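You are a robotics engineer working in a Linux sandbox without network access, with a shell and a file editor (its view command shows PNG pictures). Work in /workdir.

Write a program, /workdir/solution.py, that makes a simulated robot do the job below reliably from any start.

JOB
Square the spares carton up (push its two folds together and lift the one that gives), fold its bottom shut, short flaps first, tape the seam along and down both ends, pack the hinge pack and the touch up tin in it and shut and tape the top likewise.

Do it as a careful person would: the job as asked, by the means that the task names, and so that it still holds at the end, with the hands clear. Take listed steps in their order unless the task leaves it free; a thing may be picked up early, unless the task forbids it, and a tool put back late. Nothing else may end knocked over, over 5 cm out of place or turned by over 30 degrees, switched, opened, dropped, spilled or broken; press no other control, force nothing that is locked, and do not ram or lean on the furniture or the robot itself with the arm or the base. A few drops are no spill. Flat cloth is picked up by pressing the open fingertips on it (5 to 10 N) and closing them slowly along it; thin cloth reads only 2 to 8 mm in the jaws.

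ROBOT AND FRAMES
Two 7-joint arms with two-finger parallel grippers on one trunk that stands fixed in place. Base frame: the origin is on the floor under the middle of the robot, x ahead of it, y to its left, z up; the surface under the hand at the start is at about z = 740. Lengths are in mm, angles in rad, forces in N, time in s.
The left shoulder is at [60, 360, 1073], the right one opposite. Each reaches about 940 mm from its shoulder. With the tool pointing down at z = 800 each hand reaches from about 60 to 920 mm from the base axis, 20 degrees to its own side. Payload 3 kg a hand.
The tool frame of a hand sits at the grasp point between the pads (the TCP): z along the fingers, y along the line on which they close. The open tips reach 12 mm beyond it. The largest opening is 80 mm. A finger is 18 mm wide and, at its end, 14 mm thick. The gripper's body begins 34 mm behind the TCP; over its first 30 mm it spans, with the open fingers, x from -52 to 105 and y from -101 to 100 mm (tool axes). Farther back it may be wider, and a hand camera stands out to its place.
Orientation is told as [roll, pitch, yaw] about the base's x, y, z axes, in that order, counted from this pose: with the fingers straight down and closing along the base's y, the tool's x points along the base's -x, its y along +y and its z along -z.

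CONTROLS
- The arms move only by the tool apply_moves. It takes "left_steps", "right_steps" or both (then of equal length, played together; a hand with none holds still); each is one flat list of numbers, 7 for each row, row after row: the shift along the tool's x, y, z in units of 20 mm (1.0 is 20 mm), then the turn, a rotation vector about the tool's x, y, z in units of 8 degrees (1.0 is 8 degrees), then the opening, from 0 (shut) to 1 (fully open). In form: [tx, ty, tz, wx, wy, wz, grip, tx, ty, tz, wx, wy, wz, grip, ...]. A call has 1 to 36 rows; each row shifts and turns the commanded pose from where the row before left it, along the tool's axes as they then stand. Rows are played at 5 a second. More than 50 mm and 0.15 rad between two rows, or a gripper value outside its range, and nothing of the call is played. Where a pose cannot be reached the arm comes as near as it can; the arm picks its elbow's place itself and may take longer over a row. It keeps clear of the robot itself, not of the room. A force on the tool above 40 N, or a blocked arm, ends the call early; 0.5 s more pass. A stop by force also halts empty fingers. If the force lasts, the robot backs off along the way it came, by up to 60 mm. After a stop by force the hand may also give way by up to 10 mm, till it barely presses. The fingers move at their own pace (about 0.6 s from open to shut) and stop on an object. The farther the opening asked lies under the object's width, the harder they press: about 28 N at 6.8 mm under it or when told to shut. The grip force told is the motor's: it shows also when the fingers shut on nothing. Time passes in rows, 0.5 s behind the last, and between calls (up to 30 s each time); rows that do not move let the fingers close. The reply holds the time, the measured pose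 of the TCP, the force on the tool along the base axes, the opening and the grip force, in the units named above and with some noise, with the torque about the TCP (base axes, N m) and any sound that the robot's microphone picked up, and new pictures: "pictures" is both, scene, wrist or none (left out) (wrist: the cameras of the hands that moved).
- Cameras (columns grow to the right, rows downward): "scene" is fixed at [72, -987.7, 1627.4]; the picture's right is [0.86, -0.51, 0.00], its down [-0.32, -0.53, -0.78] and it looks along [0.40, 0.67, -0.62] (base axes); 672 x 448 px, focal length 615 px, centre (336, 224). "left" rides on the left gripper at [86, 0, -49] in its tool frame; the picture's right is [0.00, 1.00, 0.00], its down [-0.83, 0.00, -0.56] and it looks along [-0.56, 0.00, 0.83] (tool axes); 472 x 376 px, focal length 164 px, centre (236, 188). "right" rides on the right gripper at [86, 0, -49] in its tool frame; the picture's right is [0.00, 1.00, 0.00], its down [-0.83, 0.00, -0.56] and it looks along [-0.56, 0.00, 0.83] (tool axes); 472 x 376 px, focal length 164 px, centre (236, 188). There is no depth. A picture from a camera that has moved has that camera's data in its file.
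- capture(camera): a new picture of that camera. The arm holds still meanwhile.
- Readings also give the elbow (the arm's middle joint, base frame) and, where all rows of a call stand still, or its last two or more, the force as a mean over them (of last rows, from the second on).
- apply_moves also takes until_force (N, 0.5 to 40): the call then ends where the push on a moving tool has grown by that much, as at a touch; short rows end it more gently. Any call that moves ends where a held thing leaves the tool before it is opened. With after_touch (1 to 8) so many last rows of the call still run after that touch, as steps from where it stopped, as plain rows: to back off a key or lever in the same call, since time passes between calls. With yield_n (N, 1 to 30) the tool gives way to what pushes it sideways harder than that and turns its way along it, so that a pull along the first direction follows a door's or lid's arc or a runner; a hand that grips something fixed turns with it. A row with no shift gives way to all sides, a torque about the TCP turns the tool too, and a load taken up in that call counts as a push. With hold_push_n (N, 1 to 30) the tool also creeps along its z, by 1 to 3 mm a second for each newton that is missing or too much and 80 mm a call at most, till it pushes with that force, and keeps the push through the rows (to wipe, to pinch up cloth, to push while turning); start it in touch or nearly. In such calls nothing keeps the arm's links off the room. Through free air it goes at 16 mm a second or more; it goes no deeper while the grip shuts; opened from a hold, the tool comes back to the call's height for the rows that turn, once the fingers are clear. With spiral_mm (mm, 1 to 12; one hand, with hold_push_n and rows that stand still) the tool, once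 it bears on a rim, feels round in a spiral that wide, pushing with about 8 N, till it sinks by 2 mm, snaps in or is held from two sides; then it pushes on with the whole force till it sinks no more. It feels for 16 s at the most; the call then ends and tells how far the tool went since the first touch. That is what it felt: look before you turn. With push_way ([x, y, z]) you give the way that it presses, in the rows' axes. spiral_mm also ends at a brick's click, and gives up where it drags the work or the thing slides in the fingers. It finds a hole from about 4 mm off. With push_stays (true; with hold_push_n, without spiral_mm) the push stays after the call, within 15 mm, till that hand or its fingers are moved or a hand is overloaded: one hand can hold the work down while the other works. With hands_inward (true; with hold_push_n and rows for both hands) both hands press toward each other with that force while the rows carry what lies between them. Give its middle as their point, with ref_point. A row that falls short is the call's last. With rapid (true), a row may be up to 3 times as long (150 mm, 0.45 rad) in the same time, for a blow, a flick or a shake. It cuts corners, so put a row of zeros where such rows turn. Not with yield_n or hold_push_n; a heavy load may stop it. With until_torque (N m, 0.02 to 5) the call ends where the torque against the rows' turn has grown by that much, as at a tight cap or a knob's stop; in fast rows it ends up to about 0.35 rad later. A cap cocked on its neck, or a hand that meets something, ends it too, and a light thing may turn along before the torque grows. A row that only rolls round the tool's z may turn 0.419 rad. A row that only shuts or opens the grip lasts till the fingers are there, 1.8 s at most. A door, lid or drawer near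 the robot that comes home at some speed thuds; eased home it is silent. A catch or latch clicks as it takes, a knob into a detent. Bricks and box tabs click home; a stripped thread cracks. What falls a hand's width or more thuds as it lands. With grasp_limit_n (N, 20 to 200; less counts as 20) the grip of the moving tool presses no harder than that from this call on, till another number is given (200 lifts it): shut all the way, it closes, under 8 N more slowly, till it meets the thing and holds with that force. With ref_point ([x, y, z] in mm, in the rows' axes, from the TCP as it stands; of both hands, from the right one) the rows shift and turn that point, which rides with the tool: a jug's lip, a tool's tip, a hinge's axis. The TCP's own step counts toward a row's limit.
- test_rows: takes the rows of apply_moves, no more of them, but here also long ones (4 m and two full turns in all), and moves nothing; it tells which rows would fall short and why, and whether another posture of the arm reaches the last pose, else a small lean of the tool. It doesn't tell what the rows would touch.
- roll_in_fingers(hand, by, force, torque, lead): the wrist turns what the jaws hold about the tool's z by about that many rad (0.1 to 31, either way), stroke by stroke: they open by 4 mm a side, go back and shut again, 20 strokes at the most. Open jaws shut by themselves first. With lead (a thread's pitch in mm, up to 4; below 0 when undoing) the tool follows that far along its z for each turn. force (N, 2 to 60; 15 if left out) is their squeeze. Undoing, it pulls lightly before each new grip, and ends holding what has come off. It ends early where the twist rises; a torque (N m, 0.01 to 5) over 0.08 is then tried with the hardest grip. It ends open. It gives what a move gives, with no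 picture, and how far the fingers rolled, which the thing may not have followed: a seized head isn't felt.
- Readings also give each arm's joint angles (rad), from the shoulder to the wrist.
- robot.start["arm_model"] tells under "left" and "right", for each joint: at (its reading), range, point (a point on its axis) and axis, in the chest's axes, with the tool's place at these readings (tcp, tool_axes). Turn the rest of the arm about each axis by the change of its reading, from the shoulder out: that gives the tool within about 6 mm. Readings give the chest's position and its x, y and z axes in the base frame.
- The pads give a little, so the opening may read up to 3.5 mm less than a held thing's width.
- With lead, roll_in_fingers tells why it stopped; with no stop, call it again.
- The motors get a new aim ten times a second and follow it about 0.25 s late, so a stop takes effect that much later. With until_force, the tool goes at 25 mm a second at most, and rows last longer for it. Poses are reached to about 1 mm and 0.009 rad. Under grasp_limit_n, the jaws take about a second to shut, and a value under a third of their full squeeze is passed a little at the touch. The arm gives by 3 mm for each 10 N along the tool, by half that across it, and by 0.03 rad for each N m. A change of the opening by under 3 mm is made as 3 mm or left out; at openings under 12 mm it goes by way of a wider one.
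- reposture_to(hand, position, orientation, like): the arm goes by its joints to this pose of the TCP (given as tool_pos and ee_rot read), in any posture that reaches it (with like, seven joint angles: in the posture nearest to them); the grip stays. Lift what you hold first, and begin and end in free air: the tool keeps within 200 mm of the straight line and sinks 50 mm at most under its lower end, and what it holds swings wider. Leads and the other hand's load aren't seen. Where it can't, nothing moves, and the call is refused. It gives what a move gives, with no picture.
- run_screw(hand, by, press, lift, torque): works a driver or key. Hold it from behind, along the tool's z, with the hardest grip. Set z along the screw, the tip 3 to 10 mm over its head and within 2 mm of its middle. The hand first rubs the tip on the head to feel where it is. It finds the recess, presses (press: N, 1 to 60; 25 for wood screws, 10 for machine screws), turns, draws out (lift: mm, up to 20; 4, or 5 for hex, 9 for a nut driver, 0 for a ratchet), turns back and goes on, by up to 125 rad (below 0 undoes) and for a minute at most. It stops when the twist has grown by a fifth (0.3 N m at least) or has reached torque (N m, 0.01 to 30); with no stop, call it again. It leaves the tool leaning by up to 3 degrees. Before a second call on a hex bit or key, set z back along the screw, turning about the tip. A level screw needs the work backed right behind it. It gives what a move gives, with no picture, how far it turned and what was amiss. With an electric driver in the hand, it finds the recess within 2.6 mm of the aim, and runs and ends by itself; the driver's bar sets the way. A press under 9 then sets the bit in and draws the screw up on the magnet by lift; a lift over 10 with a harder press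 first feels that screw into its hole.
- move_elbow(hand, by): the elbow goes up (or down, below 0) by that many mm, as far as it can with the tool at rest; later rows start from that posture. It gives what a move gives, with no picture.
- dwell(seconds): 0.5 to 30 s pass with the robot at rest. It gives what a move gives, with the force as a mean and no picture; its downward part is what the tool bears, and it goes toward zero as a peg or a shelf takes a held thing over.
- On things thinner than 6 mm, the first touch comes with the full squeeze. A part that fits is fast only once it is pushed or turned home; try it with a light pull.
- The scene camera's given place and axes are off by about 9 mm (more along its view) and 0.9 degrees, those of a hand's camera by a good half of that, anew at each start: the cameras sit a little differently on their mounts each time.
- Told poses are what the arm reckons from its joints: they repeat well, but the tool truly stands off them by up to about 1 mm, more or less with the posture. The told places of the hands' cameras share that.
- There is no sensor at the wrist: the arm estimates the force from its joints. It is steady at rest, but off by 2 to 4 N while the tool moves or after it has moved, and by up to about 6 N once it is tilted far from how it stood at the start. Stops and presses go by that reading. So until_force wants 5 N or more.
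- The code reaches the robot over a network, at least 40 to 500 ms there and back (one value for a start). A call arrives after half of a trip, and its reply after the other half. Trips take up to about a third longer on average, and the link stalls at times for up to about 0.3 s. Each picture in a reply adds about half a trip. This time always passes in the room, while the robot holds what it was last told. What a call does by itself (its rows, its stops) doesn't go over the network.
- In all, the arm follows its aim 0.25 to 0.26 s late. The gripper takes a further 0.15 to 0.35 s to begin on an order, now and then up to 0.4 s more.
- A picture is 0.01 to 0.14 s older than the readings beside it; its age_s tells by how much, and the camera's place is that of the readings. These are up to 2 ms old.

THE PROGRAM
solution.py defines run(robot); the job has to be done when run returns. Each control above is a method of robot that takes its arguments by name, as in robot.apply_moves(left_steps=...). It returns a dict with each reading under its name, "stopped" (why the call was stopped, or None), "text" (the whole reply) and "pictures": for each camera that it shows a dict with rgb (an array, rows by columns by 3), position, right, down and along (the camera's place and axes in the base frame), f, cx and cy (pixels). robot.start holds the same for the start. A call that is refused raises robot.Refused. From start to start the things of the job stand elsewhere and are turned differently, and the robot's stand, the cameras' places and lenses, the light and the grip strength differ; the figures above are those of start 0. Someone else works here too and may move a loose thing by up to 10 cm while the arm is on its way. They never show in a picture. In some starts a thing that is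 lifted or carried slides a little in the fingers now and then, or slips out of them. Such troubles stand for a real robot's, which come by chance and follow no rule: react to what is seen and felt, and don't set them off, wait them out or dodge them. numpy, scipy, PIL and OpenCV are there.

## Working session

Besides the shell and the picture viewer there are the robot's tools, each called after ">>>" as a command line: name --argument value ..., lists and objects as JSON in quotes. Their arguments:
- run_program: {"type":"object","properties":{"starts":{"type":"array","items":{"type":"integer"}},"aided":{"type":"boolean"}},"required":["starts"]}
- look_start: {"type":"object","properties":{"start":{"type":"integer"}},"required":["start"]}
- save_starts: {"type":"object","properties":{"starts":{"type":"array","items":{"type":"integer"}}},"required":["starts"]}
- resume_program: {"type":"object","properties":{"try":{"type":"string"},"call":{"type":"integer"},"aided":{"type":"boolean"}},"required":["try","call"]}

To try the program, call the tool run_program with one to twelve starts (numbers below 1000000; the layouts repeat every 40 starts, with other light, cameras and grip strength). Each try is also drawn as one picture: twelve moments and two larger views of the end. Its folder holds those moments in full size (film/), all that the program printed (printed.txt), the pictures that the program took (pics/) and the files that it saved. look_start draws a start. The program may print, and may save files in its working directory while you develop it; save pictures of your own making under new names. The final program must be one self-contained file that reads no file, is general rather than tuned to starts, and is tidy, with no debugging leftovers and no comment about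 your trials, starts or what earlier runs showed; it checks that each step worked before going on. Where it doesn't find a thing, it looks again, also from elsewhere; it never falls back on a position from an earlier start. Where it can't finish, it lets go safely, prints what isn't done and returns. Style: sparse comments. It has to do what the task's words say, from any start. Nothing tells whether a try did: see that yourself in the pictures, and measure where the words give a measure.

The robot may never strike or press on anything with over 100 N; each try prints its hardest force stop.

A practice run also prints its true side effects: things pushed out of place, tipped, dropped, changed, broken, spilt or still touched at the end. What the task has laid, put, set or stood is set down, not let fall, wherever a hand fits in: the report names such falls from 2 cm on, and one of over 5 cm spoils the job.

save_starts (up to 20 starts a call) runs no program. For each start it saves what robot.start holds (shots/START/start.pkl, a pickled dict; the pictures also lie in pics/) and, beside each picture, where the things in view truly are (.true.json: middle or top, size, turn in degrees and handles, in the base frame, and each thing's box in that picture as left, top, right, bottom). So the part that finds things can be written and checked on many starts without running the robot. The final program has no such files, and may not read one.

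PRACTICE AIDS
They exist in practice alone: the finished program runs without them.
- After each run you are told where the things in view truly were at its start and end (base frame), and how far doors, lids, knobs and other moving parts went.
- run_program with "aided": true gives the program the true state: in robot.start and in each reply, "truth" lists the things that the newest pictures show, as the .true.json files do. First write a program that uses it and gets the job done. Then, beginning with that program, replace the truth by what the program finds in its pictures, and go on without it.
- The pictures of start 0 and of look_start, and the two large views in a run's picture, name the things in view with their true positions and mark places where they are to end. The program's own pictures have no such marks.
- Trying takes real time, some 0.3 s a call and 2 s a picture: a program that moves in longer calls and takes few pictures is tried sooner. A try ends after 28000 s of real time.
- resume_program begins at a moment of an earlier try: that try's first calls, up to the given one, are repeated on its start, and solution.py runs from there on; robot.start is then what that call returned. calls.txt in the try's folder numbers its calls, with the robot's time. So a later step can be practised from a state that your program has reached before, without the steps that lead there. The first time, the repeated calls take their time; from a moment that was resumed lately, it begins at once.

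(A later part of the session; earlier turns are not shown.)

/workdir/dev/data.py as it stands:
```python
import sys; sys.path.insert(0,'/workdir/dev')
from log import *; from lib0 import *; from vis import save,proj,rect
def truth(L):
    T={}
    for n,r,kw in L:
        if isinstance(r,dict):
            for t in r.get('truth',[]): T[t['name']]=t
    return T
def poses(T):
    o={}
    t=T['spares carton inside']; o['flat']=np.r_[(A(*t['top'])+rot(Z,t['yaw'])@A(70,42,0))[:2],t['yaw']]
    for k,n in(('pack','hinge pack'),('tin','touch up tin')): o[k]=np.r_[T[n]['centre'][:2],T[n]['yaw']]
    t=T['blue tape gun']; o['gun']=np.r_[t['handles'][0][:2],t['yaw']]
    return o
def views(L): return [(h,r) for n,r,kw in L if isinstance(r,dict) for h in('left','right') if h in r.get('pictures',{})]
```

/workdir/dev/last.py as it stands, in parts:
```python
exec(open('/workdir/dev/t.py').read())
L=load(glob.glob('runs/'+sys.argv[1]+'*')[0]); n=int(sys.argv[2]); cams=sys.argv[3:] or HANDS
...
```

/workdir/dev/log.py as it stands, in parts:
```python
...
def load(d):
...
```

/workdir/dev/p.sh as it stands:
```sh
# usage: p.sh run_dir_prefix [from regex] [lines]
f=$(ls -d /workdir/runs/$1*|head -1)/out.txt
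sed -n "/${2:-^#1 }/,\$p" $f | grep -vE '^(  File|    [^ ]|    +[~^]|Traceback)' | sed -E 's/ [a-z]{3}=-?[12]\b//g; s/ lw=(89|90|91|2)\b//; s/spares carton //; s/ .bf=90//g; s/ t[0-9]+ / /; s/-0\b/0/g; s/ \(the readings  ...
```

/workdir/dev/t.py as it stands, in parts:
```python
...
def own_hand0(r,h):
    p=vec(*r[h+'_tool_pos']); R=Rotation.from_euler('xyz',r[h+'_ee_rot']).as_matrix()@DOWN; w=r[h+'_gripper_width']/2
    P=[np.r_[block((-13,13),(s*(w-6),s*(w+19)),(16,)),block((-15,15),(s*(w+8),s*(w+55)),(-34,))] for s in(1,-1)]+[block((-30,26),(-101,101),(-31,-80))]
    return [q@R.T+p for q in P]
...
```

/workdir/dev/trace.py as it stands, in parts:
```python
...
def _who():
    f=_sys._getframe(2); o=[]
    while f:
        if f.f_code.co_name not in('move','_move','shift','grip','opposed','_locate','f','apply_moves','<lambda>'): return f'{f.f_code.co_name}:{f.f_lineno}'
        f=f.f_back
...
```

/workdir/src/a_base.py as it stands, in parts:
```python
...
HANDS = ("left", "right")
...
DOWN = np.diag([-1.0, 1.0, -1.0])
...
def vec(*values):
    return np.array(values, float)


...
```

>>> run_program --starts '[61,58,76]' --aided true

```text
start 61: the program ran to its end; ended at 686 s after 259 calls; force stops 0; side effects: none; picture: runs/047_start61/film.png
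truly, at the start (base frame, mm): hinge pack middle [548.0, 226.0, 760.0], turned -129.0 degrees; spares carton inside top [706.0, 148.0, 813.0], turned -100.0 degrees; touch up tin middle [560.0, 57.0, 769.0], turned 64.0 degrees; circuit breaker middle [635.0, 475.0, 778.0], turned -90.0 degrees; circuit breaker middle [635.0, 525.0, 778.0], turned -90.0 degrees; thumb screw middle [535.0, 560.0, 758.0], turned -90.0 degrees; fault current switch middle [635.0, 590.0, 778.0], turned -90.0 degrees; spares carton back bottom flap middle [640.0, 18.0, 751.0], turned to 0.0 degrees (shut 90.0, open 0.0); circuit breaker middle [765.0, 490.0, 778.0], turned -90.0 degrees; blue tape gun middle [641.0, -294.0, 769.0], turned 10.0 degrees; circuit breaker middle [765.0, 540.0, 778.0], turned -90.0 degrees; spares carton back wall middle [723.0, 3.0, 751.0], turned to 178.0 degrees (shut 90.0, open 0.0); circuit breaker middle [765.0, 590.0, 778.0], turned -90.0 degrees; spares carton left bottom flap middle [674.0, 185.0, 748.0], turned to 0.0 degrees (shut 90.0, open 0.0); spares carton back top flap middle [805.0, -12.0, 751.0], turned to 0.0 degrees (shut 90.0, open 0.0); spares carton front bottom flap middle [665.0, 156.0, 742.0], turned to 0.0 degrees (shut 90.0, open 0.0)
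truly, at the end (base frame, mm): spares carton middle [596.0, 83.0, 790.0], turned 1.0 degrees; spares carton back top flap middle [598.0, -25.0, 838.0], turned to 90.3 degrees (shut 90.0, open 0.0); spares carton front top flap middle [597.0, 47.0, 838.0], turned to 90.3 degrees (shut 90.0, open 0.0); spares carton left top flap middle [531.0, 10.0, 834.0], turned to 90.0 degrees (shut 90.0, open 0.0); spares carton right top flap middle [664.0, 12.0, 834.0], turned to 90.0 degrees (shut 90.0, open 0.0); spares carton back wall middle [599.0, -61.0, 790.0], turned to 90.1 degrees (shut 90.0, open 0.0); blue tape gun middle [648.0, -290.0, 769.0], turned 10.0 degrees; circuit breaker middle [635.0, 475.0, 778.0], turned -90.0 degrees; spares carton leaflet middle [978.0, -184.0, 873.0], turned -93.0 degrees
truly, parts that move: spares carton back bottom flap turns from 90 (shut) to 0 (open) degrees: 0 at the start, -0.2 to 90.3 on the way, 90 at the end; spares carton back wall turns from 90 (shut) to 0 (open) degrees: 178 at the start, 78.8 to 178 on the way, 90.1 at the end; spares carton left bottom flap turns from 90 (shut) to 0 (open) degrees: 0 at the start, 0 to 94.5 on the way, 89.7 at the end; spares carton back top flap turns from 90 (shut) to 0 (open) degrees: 0 at the start, -67.5 to 90.3 on the way, 90.3 at the end; spares carton front bottom flap turns from 90 (shut) to 0 (open) degrees: 0 at the start, 0 to 90.3 on the way, 90 at the end; spares carton left wall turns from 90 (shut) to 0 (open) degrees: 2 at the start, 2 to 101.2 on the way, 89.9 at the end; spares carton left top flap turns from 90 (shut) to 0 (open) degrees: 0 at the start, 0 to 93.2 on the way, 90 at the end; spares carton front top flap turns from 90 (shut) to 0 (open) degrees: 0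 at the start, -65.4 to 90.3 on the way, 90.3 at the end

start 58: the program ran to its end; ended at 660 s after 279 calls; force stops 0; side effects: none; picture: runs/047_start58/film.png
truly, at the start (base frame, mm): spares carton middle [601.0, -161.0, 742.0], turned 27.0 degrees; hinge pack middle [551.0, 69.0, 760.0], turned 11.0 degrees; spares carton inside top [620.0, -198.0, 813.0], turned 27.0 degrees; touch up tin middle [707.0, 123.0, 769.0], turned 32.0 degrees; blue tape gun middle [678.0, -415.0, 769.0], turned 7.0 degrees; thumb screw middle [535.0, 510.0, 758.0], turned -90.0 degrees; spares carton left bottom flap middle [610.0, -245.0, 748.0], turned to 0.0 degrees (shut 90.0, open 0.0); spares carton front bottom flap middle [639.0, -235.0, 742.0], turned to 0.0 degrees (shut 90.0, open 0.0); fault current switch middle [635.0, 540.0, 778.0], turned -90.0 degrees; spares carton left wall middle [574.0, -174.0, 748.0], turned to 2.0 degrees (shut 90.0, open 0.0); circuit breaker middle [635.0, 475.0, 778.0], turned -90.0 degrees; circuit breaker middle [635.0, 425.0, 778.0], turned -90.0 degrees; spares carton back bottom flap middle [764.0, -172.0, 751.0], turned to 0.0 degrees (shut 90.0, open 0.0); spares carton left top flap middle [538.0, -103.0, 748.0], turned to 0.0 degrees (shut 90.0, open 0.0); spares carton front top flap middle [563.0, -86.0, 742.0], turned to 0.0 degrees (shut 90.0, open 0.0); spares carton back wall middle [726.0, -97.0, 751.0], turned to 178.0 degrees (shut 90.0, open 0.0)
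truly, at the end (base frame, mm): spares carton middle [592.0, 46.0, 790.0], turned 1.0 degrees; spares carton back top flap middle [594.0, -62.0, 838.0], turned to 90.3 degrees (shut 90.0, open 0.0); spares carton front top flap middle [593.0, 11.0, 838.0], turned to 90.3 degrees (shut 90.0, open 0.0); spares carton left top flap middle [527.0, -26.0, 834.0], turned to 90.0 degrees (shut 90.0, open 0.0); spares carton right top flap middle [660.0, -25.0, 834.0], turned to 90.0 degrees (shut 90.0, open 0.0); spares carton back wall middle [595.0, -97.0, 790.0], turned to 90.2 degrees (shut 90.0, open 0.0); spares carton left wall middle [492.0, -27.0, 790.0], turned to 89.8 degrees (shut 90.0, open 0.0); spares carton right wall middle [695.0, -24.0, 790.0], turned to 89.8 degrees (shut 90.0, open 0.0); blue tape gun middle [684.0, -415.0, 769.0], turned 8.0 degrees; circuit breaker middle [635.0, 425.0, 778.0], turned -90.0 degrees; spares carton leaflet middle [973.0, -222.0, 873.0], turned -84.0 degrees
truly, parts that move: spares carton left bottom flap turns from 90 (shut) to 0 (open) degrees: 0 at the start, 0 to 93.5 on the way, 89.7 at the end; spares carton front bottom flap turns from 90 (shut) to 0 (open) degrees: 0 at the start, 0 to 90.1 on the way, 90 at the end; spares carton left wall turns from 90 (shut) to 0 (open) degrees: 2 at the start, 2 to 104.1 on the way, 89.8 at the end; spares carton back bottom flap turns from 90 (shut) to 0 (open) degrees: 0 at the start, 0 to 90.3 on the way, 90 at the end; spares carton left top flap turns from 90 (shut) to 0 (open) degrees: 0 at the start, -0.9 to 93.4 on the way, 90 at the end; spares carton front top flap turns from 90 (shut) to 0 (open) degrees: 0 at the start, -66.3 to 90.4 on the way, 90.3 at the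 end; spares carton back wall turns from 90 (shut) to 0 (open) degrees: 178 at the start, 75.9 to 178 on the way, 90.2 at the end; spares carton back top flap turns from 90 (shut) to 0 (open) degrees: 0 at the start, -65 to 90.3 on the way, 90.3 at the end

start 76: the program ran to its end; ended at 164 s after 63 calls; force stops 1, the hardest at 46 N; side effects: spares carton left bottom is still touched; spares carton right bottom is still touched; picture: runs/047_start76/film.png
truly, at the start (base frame, mm): spares carton middle [650.0, 40.0, 742.0], turned -90.0 degrees; hinge pack middle [604.0, 305.0, 760.0], turned -20.0 degrees; spares carton inside top [608.0, 40.0, 813.0], turned -90.0 degrees; touch up tin middle [780.0, 295.0, 769.0], turned -169.0 degrees; spares carton back bottom flap middle [566.0, -100.0, 751.0], turned to 0.0 degrees (shut 90.0, open 0.0); spares carton right bottom flap middle [570.0, -130.0, 744.0], turned to -0.0 degrees (shut 90.0, open 0.0); spares carton back wall middle [650.0, -100.0, 751.0], turned to 178.0 degrees (shut 90.0, open 0.0); spares carton right wall middle [650.0, -130.0, 744.0], turned to 2.0 degrees (shut 90.0, open 0.0); spares carton front bottom flap middle [566.0, 40.0, 742.0], turned to 0.0 degrees (shut 90.0, open 0.0); spares carton left bottom flap middle [570.0, 70.0, 748.0], turned to 0.0 degrees (shut 90.0, open 0.0); spares carton left wall middle [650.0, 70.0, 748.0], turned to 2.0 degrees (shut 90.0, open 0.0); spares carton back top flap middle [734.0, -100.0, 751.0], turned to 0.0 degrees (shut 90.0, open 0.0); spares carton right top flap middle [730.0, -130.0, 744.0], turned to -0.0 degrees (shut 90.0, open 0.0); circuit breaker middle [635.0, 525.0, 778.0], turned -90.0 degrees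; spares carton front top flap middle [734.0, 40.0, 742.0], turned to 0.0 degrees (shut 90.0, open 0.0); spares carton left top flap middle [730.0, 70.0, 748.0], turned to 0.0 degrees (shut 90.0, open 0.0)
truly, at the end (base frame, mm): spares carton middle [526.0, -31.0, 859.0], turned -82.0 degrees; hinge pack middle [540.0, 341.0, 760.0], turned 0.0 degrees; touch up tin middle [780.0, 295.0, 769.0], turned -169.0 degrees; spares carton right bottom flap middle [609.0, -89.0, 905.0], turned to 88.3 degrees (shut 90.0, open 0.0); spares carton left bottom flap middle [586.0, 42.0, 903.0], turned to 89.7 degrees (shut 90.0, open 0.0); spares carton back bottom flap middle [648.0, -19.0, 936.0], turned to 36.9 degrees (shut 90.0, open 0.0); spares carton front bottom flap middle [547.0, -28.0, 936.0], turned to 36.3 degrees (shut 90.0, open 0.0); spares carton right wall middle [612.0, -124.0, 859.0], turned to 87.2 degrees (shut 90.0, open 0.0); spares carton left wall middle [583.0, 77.0, 859.0], turned to 87.2 degrees (shut 90.0, open 0.0); spares carton back wall middle [669.0, -17.0, 859.0], turned to 92.8 degrees (shut 90.0, open 0.0); spares carton right top flap middle [612.0, -125.0, 779.0], turned to -0.0 degrees (shut 90.0, open 0.0); spares carton left top flap middle [583.0, 77.0, 779.0], turned to 0.0 degrees (shut 90.0, open 0.0); spares carton front top flap middle [528.0, -31.0, 775.0], turned to 3.0 degrees (shut 90.0, open 0.0); blue tape gun middle [659.0, -346.0, 769.0], turned 10.0 degrees; spares carton leaflet middle [989.0, -40.0, 873.0], turned -90.0 degrees
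truly, parts that move: spares carton back bottom flap turns from 90 (shut) to 0 (open) degrees: 0 at the start, 0 to 70.1 on the way, 36.9 at the end; spares carton right bottom flap turns from 90 (shut) to 0 (open) degrees: -0 at the start, -0 to 94.2 on the way, 88.3 at the end; spares carton back wall turns from 90 (shut) to 0 (open) degrees: 178 at the start, 76.3 to 178 on the way, 92.8 at the end; spares carton right wall turns from 90 (shut) to 0 (open) degrees: 2 at the start, 2 to 103.7 on the way, 87.2 at the end; spares carton front bottom flap turns from 90 (shut) to 0 (open) degrees: 0 at the start, 0 to 68.2 on the way, 36.3 at the end; spares carton left bottom flap turns from 90 (shut) to 0 (open) degrees: 0 at the start, 0 to 93.9 on the way, 89.7 at the end; spares carton left wall turns from 90 (shut) to 0 (open) degrees: 2 at the start, 2 to 103.7 on the way, 87.2 at the end; spares carton back top flap turns from 90 (shut) to 0 (open) degrees: 0 at the start, -0.8 to 1.6 on the way, 1.6 at the end
CRASH
```

View /workdir/runs/047_start61/film.png

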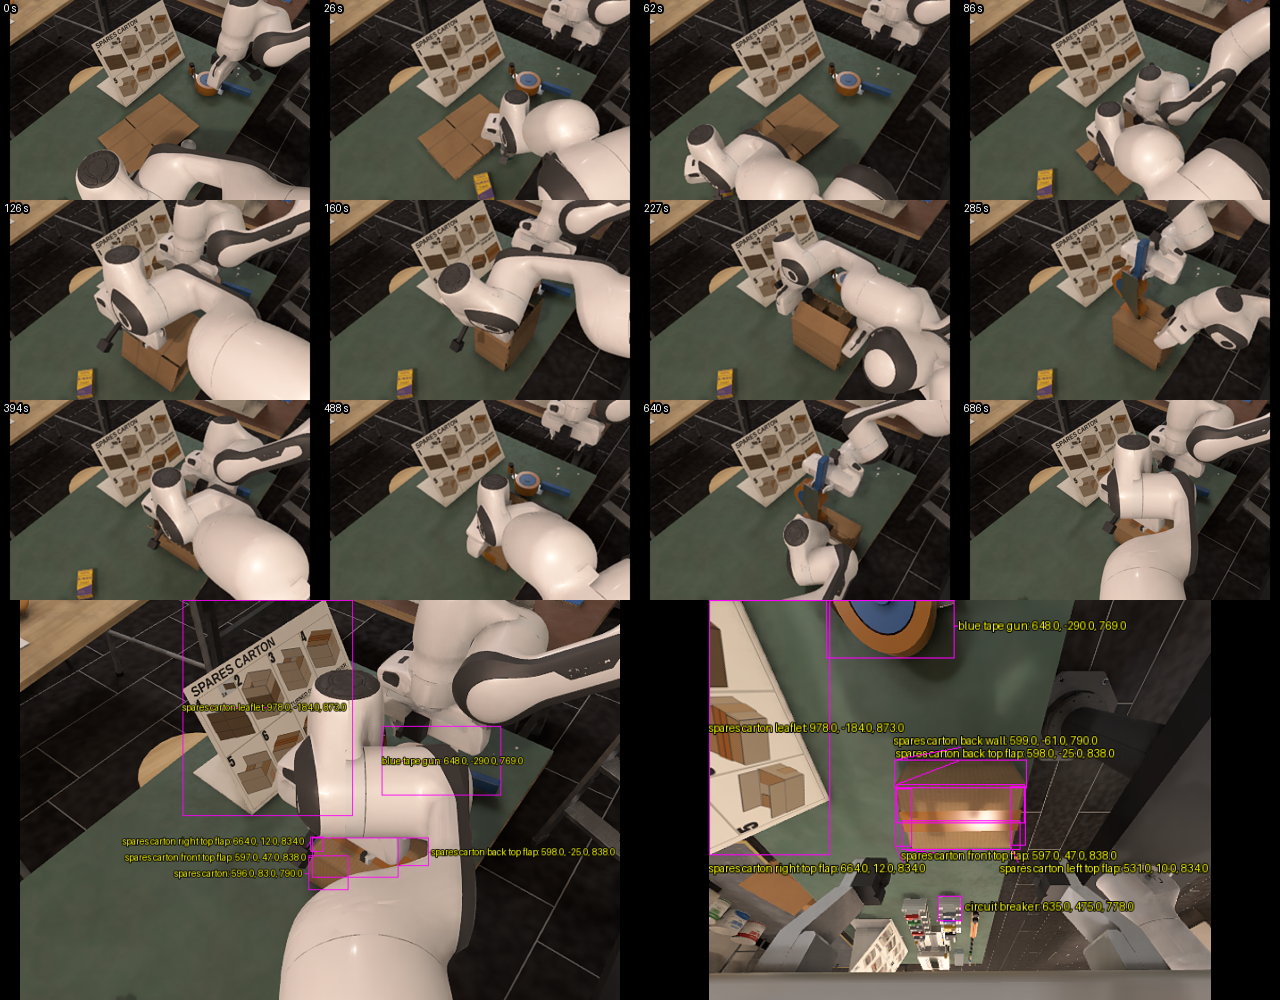

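```bash
cd /workdir; mkdir -p keep; cat src/*.py > keep/v047.py; sh dev/p.sh 047_start76 | tail -17; sh dev/p.sh 047_start76 | grep -c slide_flat;  sh dev/p.sh 047_start76 | grep SEE | head -22 | cut -c1-70
```

```text
#55 fold_short_flaps:803 L[593 48 918] F[-3 4 6] R[595 -102 917] F[0 4 1] lbf=88 rbf=89 
#56 fold_short_flaps:804 L[592 107 973] F[-2 3 0] R[596 -163 972] F[0 3 -5] lbf=44 rbf=44 
#57 fold_short_flaps:805 L[592 118 1037] F[0 0 0] R[595 -174 1036] F[0 1 -2] lbf=44 rbf=44 
#58 see_carton:634 L[593 97 1087] F[-1 0 0] R[594 -153 1086] F[-1 0 0] lbf=44 rbf=44 
   SEE q0.93 [593.7 -28.6 -89.7] {'corner': 88, 'bottom_short': 45, 'bottom_long': 0, 'long_skew': 0} err [-1.3 0.1  0.3]
#59 fold_long_flaps:814 L[654 106 969] F[-4 3 0] R[533 -164 968] F[0 4 -3] lbf=44 rbf=44 
#60 fold_long_flaps:815 L[640 45 930] F[-3 3 8] R[548 -102 929] F[0 3 1] lbf=94 rbf=94 
#61 fold_long_flaps:817 L[609 44 935] F[3 -1 14] R[579 -100 934] F[-4 3 12] bbf=56 fbf=54 lbf=89 lw=88 rbf=89 
#62 fold_long_flaps:817 L[605 47 930] F[-2 4 8] R[584 -102 930] F[-2 3 0] bbf=70 fbf=68 lbf=89 rbf=89 stopped in row 11 (left hand): the held thing left the tool; the commanded pose is now the measured one
fold_long_flaps: stopped in row 11 (left hand): the held thing left the tool; the commanded pose is now the measured one
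#63 let_go:1071 L[611 47 948] F[-1 1 22] R[582 -95 943] F[-3 3 1] bbf=37 fbf=36 ftf=3 lw=87 rbf=88 stopped in row 1 (right hand): the force on the tool passed its limit at 46 N
                     right=[placed(origin, yaw + 180, waypoint) for waypoint in path], **options)
<run_path>.Trouble: stopped in row 11 (left hand): the held thing left the tool; the commanded pose is now the measured one

During handling of the above exception, another exception occurred:

<run_path>.Trouble: stopped in row 1 (right hand): the force on the tool passed its limit at 46 N
0
   SEE hinge pack q0.87 [602.2 303.9 -19.7] {} err [-1.8 -1.1  0.3]
   SEE touch up tin q0.87 [777.7 295.    0.3] {} err [-2.3 0.   4.3]
   SEE tape gun q0.88 [ 569.3 -379.2   10.4] {} err [0.7 0.2  0.4]
   SEE hinge pack q0.93 [602.7 304.2 -20. ] {} err [-1.3 0.8 0. ]
   SEE q0.97 [648.7 -29.7 -90. ] {} err [-1.3  0.3  0. ]
   SEE hinge pack q0.83 [537.5 342.8  -2.1] {} err [-1.5 0.2 0.1]
   SEE hinge pack q0.93 [538.3 341.8  -2.2] {} err [0.7 -1.2 0.2]
   SEE hinge pack q0.93 [538.6 339.6  0.3] {} err [-1.4 -1.4 0.3]
   SEE q0.98 [648.9 -30.  -89.9] {} err [-1.1 0.   nan]
   SEE q0.97 [631.   17.9 -89.8] {} err [-1.  0.1  0.2]
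   SEE q0.91 [629.3  45.3 -89.9] {'corner': 76} err [-1.2  0.3  nan]
   SEE q0.92 [593.8 -28.1 -89.6] {'corner': 75, 'bottom_short': 0, 'bo
   SEE q0.93 [593.7 -28.6 -89.7] {'corner': 88, 'bottom_short': 45, 'b
```

```bash
cd /workdir; sh dev/p.sh 047_start76 '^#7 ' 22; sh dev/p.sh 047_start58 'spread_long' 78 | grep -vE 'pick:|hover|see_carton' | sed -E 's/ in\[.*//; s/_long_flaps|_short_flaps//'
```

```text
#7 hover:649 L[602 304 910] F[1 0 0] 
   SEE hinge pack q0.93 [602.7 304.2 -20. ] {} err [-1.3 0.8 0. ]
#8 pick:673 L[603 304 820] F[0 0 -1] 
#9 pick:674 L[603 304 780] F[0 0 0] 
#10 pick:676 L[603 304 780] F[-1 0 2] w49.0 in[1 0 20] t0 
#11 pick:678 L[602 304 794] F[0 0 -3] w49.0 in[1 -1 20] t0 
#12 set_aside:687 L[603 304 849] F[0 1 -3] w49.0 in[1 0 20] t0 
#13 set_aside:688 L[540 340 824] F[0 1 0] stopped in row 6 (left hand): the held thing left the tool; the commanded pose is now the measured one
set_aside: stopped in row 6 (left hand): the held thing left the tool; the commanded pose is now the measured one
#14 let_go:1071 L[540 340 824] F[0 0 0] R[560 -331 1060] F[0 0 -2] 
#15 let_go:1072 L[540 340 984] F[0 1 -1] R[560 -331 1060] F[-1 1 -2] 
#16 see_carton:634 L[649 95 985] F[-1 1 0] R[649 -155 985] F[0 1 -1] 
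   SEE q0.97 [648.7 -29.7 -90. ] {} err [-1.3  0.3  0. ]
#17 pick:671 L[602 305 986] F[-1 -1 0] R[559 -331 1060] F[0 1 0] 
#18 hover:649 L[603 304 909] F[-1 0 0] 
   SEE hinge pack q0.83 [537.5 342.8  -2.1] {} err [-1.5 0.2 0.1]
#19 hover:649 L[537 343 909] F[-1 1 -1] 
   SEE hinge pack q0.93 [538.3 341.8  -2.2] {} err [0.7 -1.2 0.2]
#20 pick:673 L[538 342 820] F[0 -1 1] 
#21 pick:674 L[538 342 779] F[0 1 0] 
#22 pick:676 L[538 342 780] F[0 0 0] w49.0 in[1 0 20] t0 
#23 pick:678 L[538 342 794] F[0 1 -2] w49.0 in[1 0 19] t0 
#152 spread:979 L[589 16 900] F[3 1 2] R[592 -90 897] F[-1 -1 0] 
#153 spread:981 L[589 76 876] F[2 -3 7] R[594 -150 874] F[0 2 6] btf=-65 ftf=-66 
#154 spread:982 L[589 56 945] F[2 0 0] R[592 -130 942] F[1 -2 -1] btf=-31 ftf=-31 
   SEE q0.87 [590.5 -36.8   0.7] {'top_short': 0, 'top_long': -32, 'long_skew': 0} err [0.5  0.7 0.3]
   SEE hinge pack q0.90 [520.9 264.8  89.8] {} err [ 0.9 0.2 0.2]
#162 put_in:990 L[517 263 965] F[1 0 -1] w48.8 btf=-31 ftf=-31
#163 put_in:991 L[546 -39 868] F[1 -1 0] w48.8 btf=-31 ftf=-31
#164 put_in:992 L[547 -39 826] F[0 2 8] w48.8 btf=-45 ftf=-47
#165 put_in:993 L[548 -41 823] F[0 0 14] w48.8 btf=-48 ftf=-54
#166 put_in:994 L[548 -42 825] F[0 1 3] btf=-45 ftf=-50 
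#167 put_in:995 L[546 -39 944] F[-1 0 -1] btf=-31 ftf=-31 
   SEE q0.88 [590.5 -36.8   0.7] {'top_short': 0, 'top_long': -32, 'long_skew': 0} err [ 0.   0.7 0.3]
   SEE touch up tin q0.87 [727.4 255.1 -43.7] {} err [0.4 0.1 4.3]
#175 put_in:990 L[724 254 915] F[0 2 -1] btf=-31 ftf=-31 stopped in row 5 (left hand): the held thing left the tool; the commanded pose is now the measured one
put_in: stopped in row 5 (left hand): the held thing left the tool; the commanded pose is now the measured one
#176 let_go:1071 L[724 254 914] F[-1 1 1] R[560 -337 1060] F[0 -1 -1] btf=-31 ftf=-31 
#177 let_go:1072 L[725 254 1040] F[0 0 -1] R[560 -337 1060] F[1 -1 0] btf=-31 ftf=-31 
   SEE q0.89 [590.5 -37.    0.6] {'top_short': 0, 'top_long': -32, 'long_skew': 0} err [0.   0.5 0.4]
   SEE touch up tin q0.92 [742.9 248.9 -36.2] {} err [ 0.9 0.1 -2.2]
   SEE touch up tin q0.80 [742.7 249.5 -29. ] {} err [0.7 0.5 5. ]
#186 put_in:990 L[743 250 976] F[1 0 -2] w56.1 btf=-31 ftf=-31
#187 put_in:991 L[632 -37 865] F[0 0 -2] w56.1 btf=-31 ftf=-31
#188 put_in:992 L[634 -38 826] F[2 -2 10] w56.1 btf=-46 ftf=-46
#189 put_in:993 L[634 -39 822] F[0 0 15] w56.1 btf=-51 ftf=-53
#190 put_in:994 L[634 -39 825] F[0 1 3] btf=-46 ftf=-49 
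#191 put_in:995 L[633 -37 942] F[1 0 1] btf=-31 ftf=-31 
   SEE q0.85 [590.5 -36.9   0.8] {'top_short': 0, 'top_long': -32, 'long_skew': 0} err [0.5  0.6 0.2]
#193 raise:1004 L[589 108 900] F[0 0 0] R[591 -184 899] F[0 -1 0] btf=-31 ftf=-31 
#194 raise:1005 L[589 42 894] F[2 4 0] R[588 -117 894] F[1 -5 0] btf=8 ftf=8 
#195 raise:1006 L[589 85 944] F[1 1 0] R[590 -160 944] F[-1 -1 -2] btf=-6 ftf=-6 
   SEE q0.90 [590.3 -36.9   0.9] {'top_short': 0, 'top_long': -6, 'long_skew': 0} err [0.2  0.6 0.1]
#197 turn_seam_across:1018 L[692 -35 964] F[2 0 1] R[559 -335 1060] F[0 -1 -1] btf=-6 ftf=-6 
#198 turn_seam_across:1019 L[692 -35 888] F[0 0 1] btf=-6 ftf=-6 
#199 turn_seam_across:1020 L[692 -35 888] F[0 0 1] w3.3 btf=-6 ftf=-6 
#200 turn_seam_across:1021 L[595 67 891] F[1 0 -2] w3.3 btf=-6 ftf=-6 
#201 turn_seam_across:1022 L[595 67 888] F[1 1 -1] w3.3 btf=-6 ftf=-6 
#202 turn_seam_across:1023 L[595 67 888] F[1 0 0] btf=-6 ftf=-6 
#203 turn_seam_across:1024 L[594 67 958] F[1 1 0] btf=-6 ftf=-6 
   SEE q0.93 [596.2 -33.6  90. ] {'top_short': 1, 'top_long': -5, 'long_skew': 1} err [0.7 0.4 0. ]
#205 fold:802 L[597 101 891] F[5 0 2] R[594 -170 890] F[-2 -2 2] btf=-6 ftf=-6 
#206 fold:803 L[596 41 850] F[4 0 7] R[594 -110 849] F[-2 -3 6] btf=-6 ftf=-6 ltf=86 rtf=87 
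#207 fold:804 L[596 101 904] F[5 -2 2] R[594 -170 904] F[-3 -1 1] btf=-6 ftf=-6 ltf=42 rtf=42 
#208 fold:805 L[596 112 968] F[1 0 0] R[594 -181 968] F[0 0 -1] btf=-6 ftf=-6 ltf=42 rtf=42 
   SEE q0.93 [596.5 -33.3  90. ] {'top_short': 44, 'top_long': -5, 'long_skew': 1} err [ 0.5  0.7 0. ]
#210 fold:814 L[659 101 900] F[6 -2 2] R[533 -170 899] F[-2 -3 0] btf=-6 ftf=-6 ltf=42 rtf=42 
#211 fold:815 L[643 39 861] F[4 2 6] R[547 -108 861] F[-1 -3 4] btf=-6 ftf=-6 ltf=93 rtf=94 
#212 fold:817 L[613 38 866] F[10 -2 12] R[578 -106 866] F[-10 -3 15] btf=51 ftf=53 ltf=88 rtf=89 
#213 fold:817 L[608 40 860] F[13 -4 13] R[583 -107 860] F[-12 -4 17] btf=70 ftf=71 ltf=88 rtf=89 
#214 fold:818 L[622 37 876] F[4 2 13] R[569 -103 876] F[1 -2 9] btf=34 ftf=35 ltf=90 rtf=89 
#215 fold:819 L[622 94 899] F[5 0 4] R[568 -163 899] F[-4 -2 0] btf=33 ftf=33 ltf=85 rtf=85 
#216 fold:820 L[600 112 968] F[1 1 1] R[591 -180 968] F[-1 -1 -1] btf=33 ftf=33 ltf=85 rtf=85 
```

```bash
cd /workdir; grep -c "left the tool" runs/04[0-7]*/out.txt | grep -v ':0'; cat > dev/drift.py <<'E'
exec(open('/workdir/dev/t.py').read())
L=load(glob.glob('runs/'+sys.argv[1]+'*')[0])
def pose(r,h): return vec(*r[h+'_tool_pos']),Rotation.from_euler('xyz',r[h+'_ee_rot']).as_matrix()@DOWN
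A={h:pose(L[0][1],h) for h in HANDS}; sel=eval(sys.argv[2])
for k,(n,r,kw) in enumerate(L):
    if n!='apply_moves' or not isinstance(r,dict): continue
    o=''
    for h in HANDS:
        if h+'_steps' not in kw: continue
        p,R=A[h]; p0=p
        for row in np.reshape(kw[h+'_steps'],(-1,7)):
            p=p+R@row[:3]*20; R=R@Rotation.from_rotvec(np.radians(row[3:6]*8)).as_matrix()
        A[h]=pose(r,h) if r['stopped'] else (p,R); m=pose(r,h)
        o+=f" {h[0]} mv{(p-p0).round()} e{(m[0]-A[h][0]).round(1)} r{np.degrees(Rotation.from_matrix(m[1]@A[h][1].T).as_rotvec()).round(1)}"
    if k in sel: print(k,re.sub(' +',' ',o).replace('. ',' '),'STOP' if r['stopped'] else '')
E
python3 dev/drift.py 046_start58 '[1,2,3,4,5,6,7,8,9,90,91,92,93,94,95,179,180,181,182,183,184,185,186]'
```

```text
runs/040_start36/out.txt:2
runs/047_start58/out.txt:2
runs/047_start76/out.txt:5
1  l mv[ 156 -180 46.] e[-0.1 -0.7 0.1] r[0 0 0.] r mv[-11 -17 60.] e[-0.4 0.1 0.3] r[ 0.1 -0 -0.1] 
2  l mv[ -40 -240 -30.] e[ 0.3 -0.8 -0.1] r[0 0 0.] r mv[-40 240 -30.] e[-0.3 0.6 -0.5] r[-0 0 0.] 
3  l mv[ 80 -50 30.] e[ 1.1 -1.1 -0.6] r[-0 0.1 0.1] r mv[80 50 30.] e[ 0.7 0.3 -0.4] r[-0.2 0.1 0.1] 
4  l mv[100 70 -60.] e[ 0.8 -0.3 0.2] r[-0 0.1 0.1] r mv[100 -70 -60.] e[ 0.1 0.1 -0.9] r[-0.2 0.2 -0 ] 
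5  l mv[-50 180 40.] e[ 0.6 -0.7 0.3] r[-0.1 0.1 -0.1] r mv[ -50 -180 40.] e[-0.3 0.1 0.3] r[-0 -0 0.1] 
6  l mv[ 57 -256 0.] e[ 1.2 0.9 -0.4] r[ 0.1 0.2 -0 ] r mv[-90 45 0.] e[ 0.1 -0.1 -0.1] r[-0 -0 0.2] 
7  l mv[ -0 0 -138.] e[ 0.8 -0.8 0.3] r[ 0.2 0.1 -0.1] 
8  l mv[ 0 -1 -90.] e[ 0.4 -0.8 -0.1] r[ 0.1 0.2 -0.1] 
9  l mv[ 0 0 -40.] e[ 0.5 -0.8 -0 ] r[ 0.1 0.2 -0.1] 
90  r mv[ -35 -175 -19.] e[ 2.8 1.8 -0.1] r[0.2 0 0.4] 
91  r mv[ 117 -96 -145.] e[ 3.3 3 -0.6] r[ 0 -0 0.1] 
92  r mv[-31 -5 -97.] e[ 3.1 2.6 -0.4] r[ 0 -0 0.2] 
93  r mv[ 0 0 -50.] e[ 3.7 3.3 -0.5] r[-0.1 -0 0.4] 
94  r mv[0 0 0.] e[ 3.5 3.2 -0.5] r[-0 0.1 0.4] 
95  r mv[51 41 94.] e[ 2.9 2.9 -1 ] r[0.3 0.1 0 ] 
179  l mv[-76 177 0.] e[-4.2 -0.1 1.4] r[ 0 -0 0.3] r mv[ -36 -172 0.] e[ 1.6 -0.3 -0.7] r[ 0.3 -0.3 0.3] 
180  l mv[ -0 0 -151.] e[-4.3 0.2 1.6] r[ 0.1 -0 0.1] 
181  l mv[ 1 -0 -90.] e[-4 -0.2 1.7] r[ 0.1 -0 0.1] 
182  l mv[ 0 0 -40.] e[-4.1 -0.3 1.4] r[ 0.1 -0 0 ] 
183  l mv[0 0 0.] e[-4.1 -0.3 1.3] r[ 0.1 -0 0 ] 
184  l mv[ 0 0 15.] e[-4.1 -0 1.2] r[ 0.1 -0 0 ] 
185  l mv[ 0 -0 170.] e[-4.5 0.2 1.8] r[0.1 0.1 0 ] 
186  l mv[ 33 -316 -99.] e[-2.6 -0.2 2.6] r[-0.1 0.1 0.6] 
```

```bash
cd /workdir; python3 dev/drift.py 046_start58 'range(200)' > /tmp/d.txt; for n in $(grep -E 'see_carton|hover' runs/046_start58/out.txt | sed -E 's/#([0-9]+) .*/\1/'); do grep "^$n " /tmp/d.txt; done | sed -E 's/mv\[[^]]*\]//g'; grep STOP /tmp/d.txt | cut -c1-100; grep -E 'reach|\|' runs/046_start58/out.txt | cut -c1-20,100-260 | head
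```

```text
7  l  e[ 0.8 -0.8 0.3] r[ 0.2 0.1 -0.1] 
16  l  e[-0.5 -1.3 -0.4] r[ 0.2 -0 -0 ] 
17  l  e[-0.4 -1.4 -1.1] r[ 0.3 -0.2 -0.1] r  e[ 0.1 -0.1 -0.3] r[-0 -0 0.1] 
19  l  e[ 0.2 -0.8 -0.8] r[-0 0 0.] 
28  l  e[-0.7 -1.2 -0 ] r[ 0.1 -0 -0.1] 
29  l  e[ 0.4 -0.5 0.2] r[0.1 0 0.2] r  e[0.2 0.1 0.7] r[-0 -0 0.2] 
34  l  e[-1.1 -0 0.5] r[ 0 -0 0.3] r  e[-1.3 0.3 0.5] r[-0 -0 0.2] 
39  l  e[-1 0.3 0.4] r[ 0 -0 0.1] r  e[-0.9 1.1 -0.7] r[-0 0.2 0.2] 
44  l  e[-1.3 0.8 0.3] r[ 0.1 -0.2 0.1] r  e[-0.4 1.1 0.2] r[-0.2 0.1 0.1] 
55  l  e[-0.8 0.5 0.4] r[ 0 -0.2 0.3] r  e[ 0.1 1 -0.5] r[ 0.1 -0.1 0.4] 
63  l  e[-1.4 1.2 0 ] r[-0.1 -0.2 0.2] r  e[ 1.1 -0 -0.7] r[-0 -0 0.2] 
68  l  e[-1.1 0.7 0.4] r[-0.2 0.1 0.2] r  e[ 0.2 1.6 -0.7] r[ 0.1 -0.1 0.1] 
76  l  e[-0.7 0.6 1 ] r[-0.3 -0 0.4] r  e[ 0.2 1.4 -0.6] r[-0.1 0.1 0.1] 
82  l  e[-0.9 0 0.5] r[-0.2 -0 0.4] r  e[ 0.2 1.3 -0.6] r[0.3 0 0.1] 
89  l  e[-1.6 0.5 1.3] r[-0.1 0.1 0.2] r  e[2 2.4 0.6] r[0.1 0 0.1] 
91  r  e[ 3.3 3 -0.6] r[ 0 -0 0.1] 
158  l  e[-2.7 0.3 1.6] r[-0.3 -0 0.4] r  e[ 2 0.8 -0.6] r[ 0 -0.3 0.1] 
166  l  e[-3.2 -0.1 2.1] r[ 0 -0.2 0.3] r  e[ 1.4 1.2 -0.6] r[ 0.2 -0.1 0.1] 
174  l  e[-2.7 0.9 1 ] r[-0 0.1 0.4] r  e[1.2 1.1 0.3] r[ 0.3 -0.1 0.1] 
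178  l  e[-3.3 0.9 2.1] r[-0.2 0.2 0.2] r  e[1.2 0.5 0.1] r[ 0.2 -0.3 0.3] 
180  l  e[-4.3 0.2 1.6] r[ 0.1 -0 0.1] 
191  l  e[-3.5 0.1 1.1] r[-0.3 0.1 0.1] r  e[ 1.1 1.1 -0.9] r[ 0.2 -0.3 0.3] 
193  l  e[-4 0 1.2] r[-0.1 0 0.4] 
14  l mv[ 0 0 -15.] e[0 0 0.] r[0 0 0.] STOP
26  l mv[ 0 0 -15.] e[0 0 0.] r[0 0 0.] STOP
    raise Trouble(st
```

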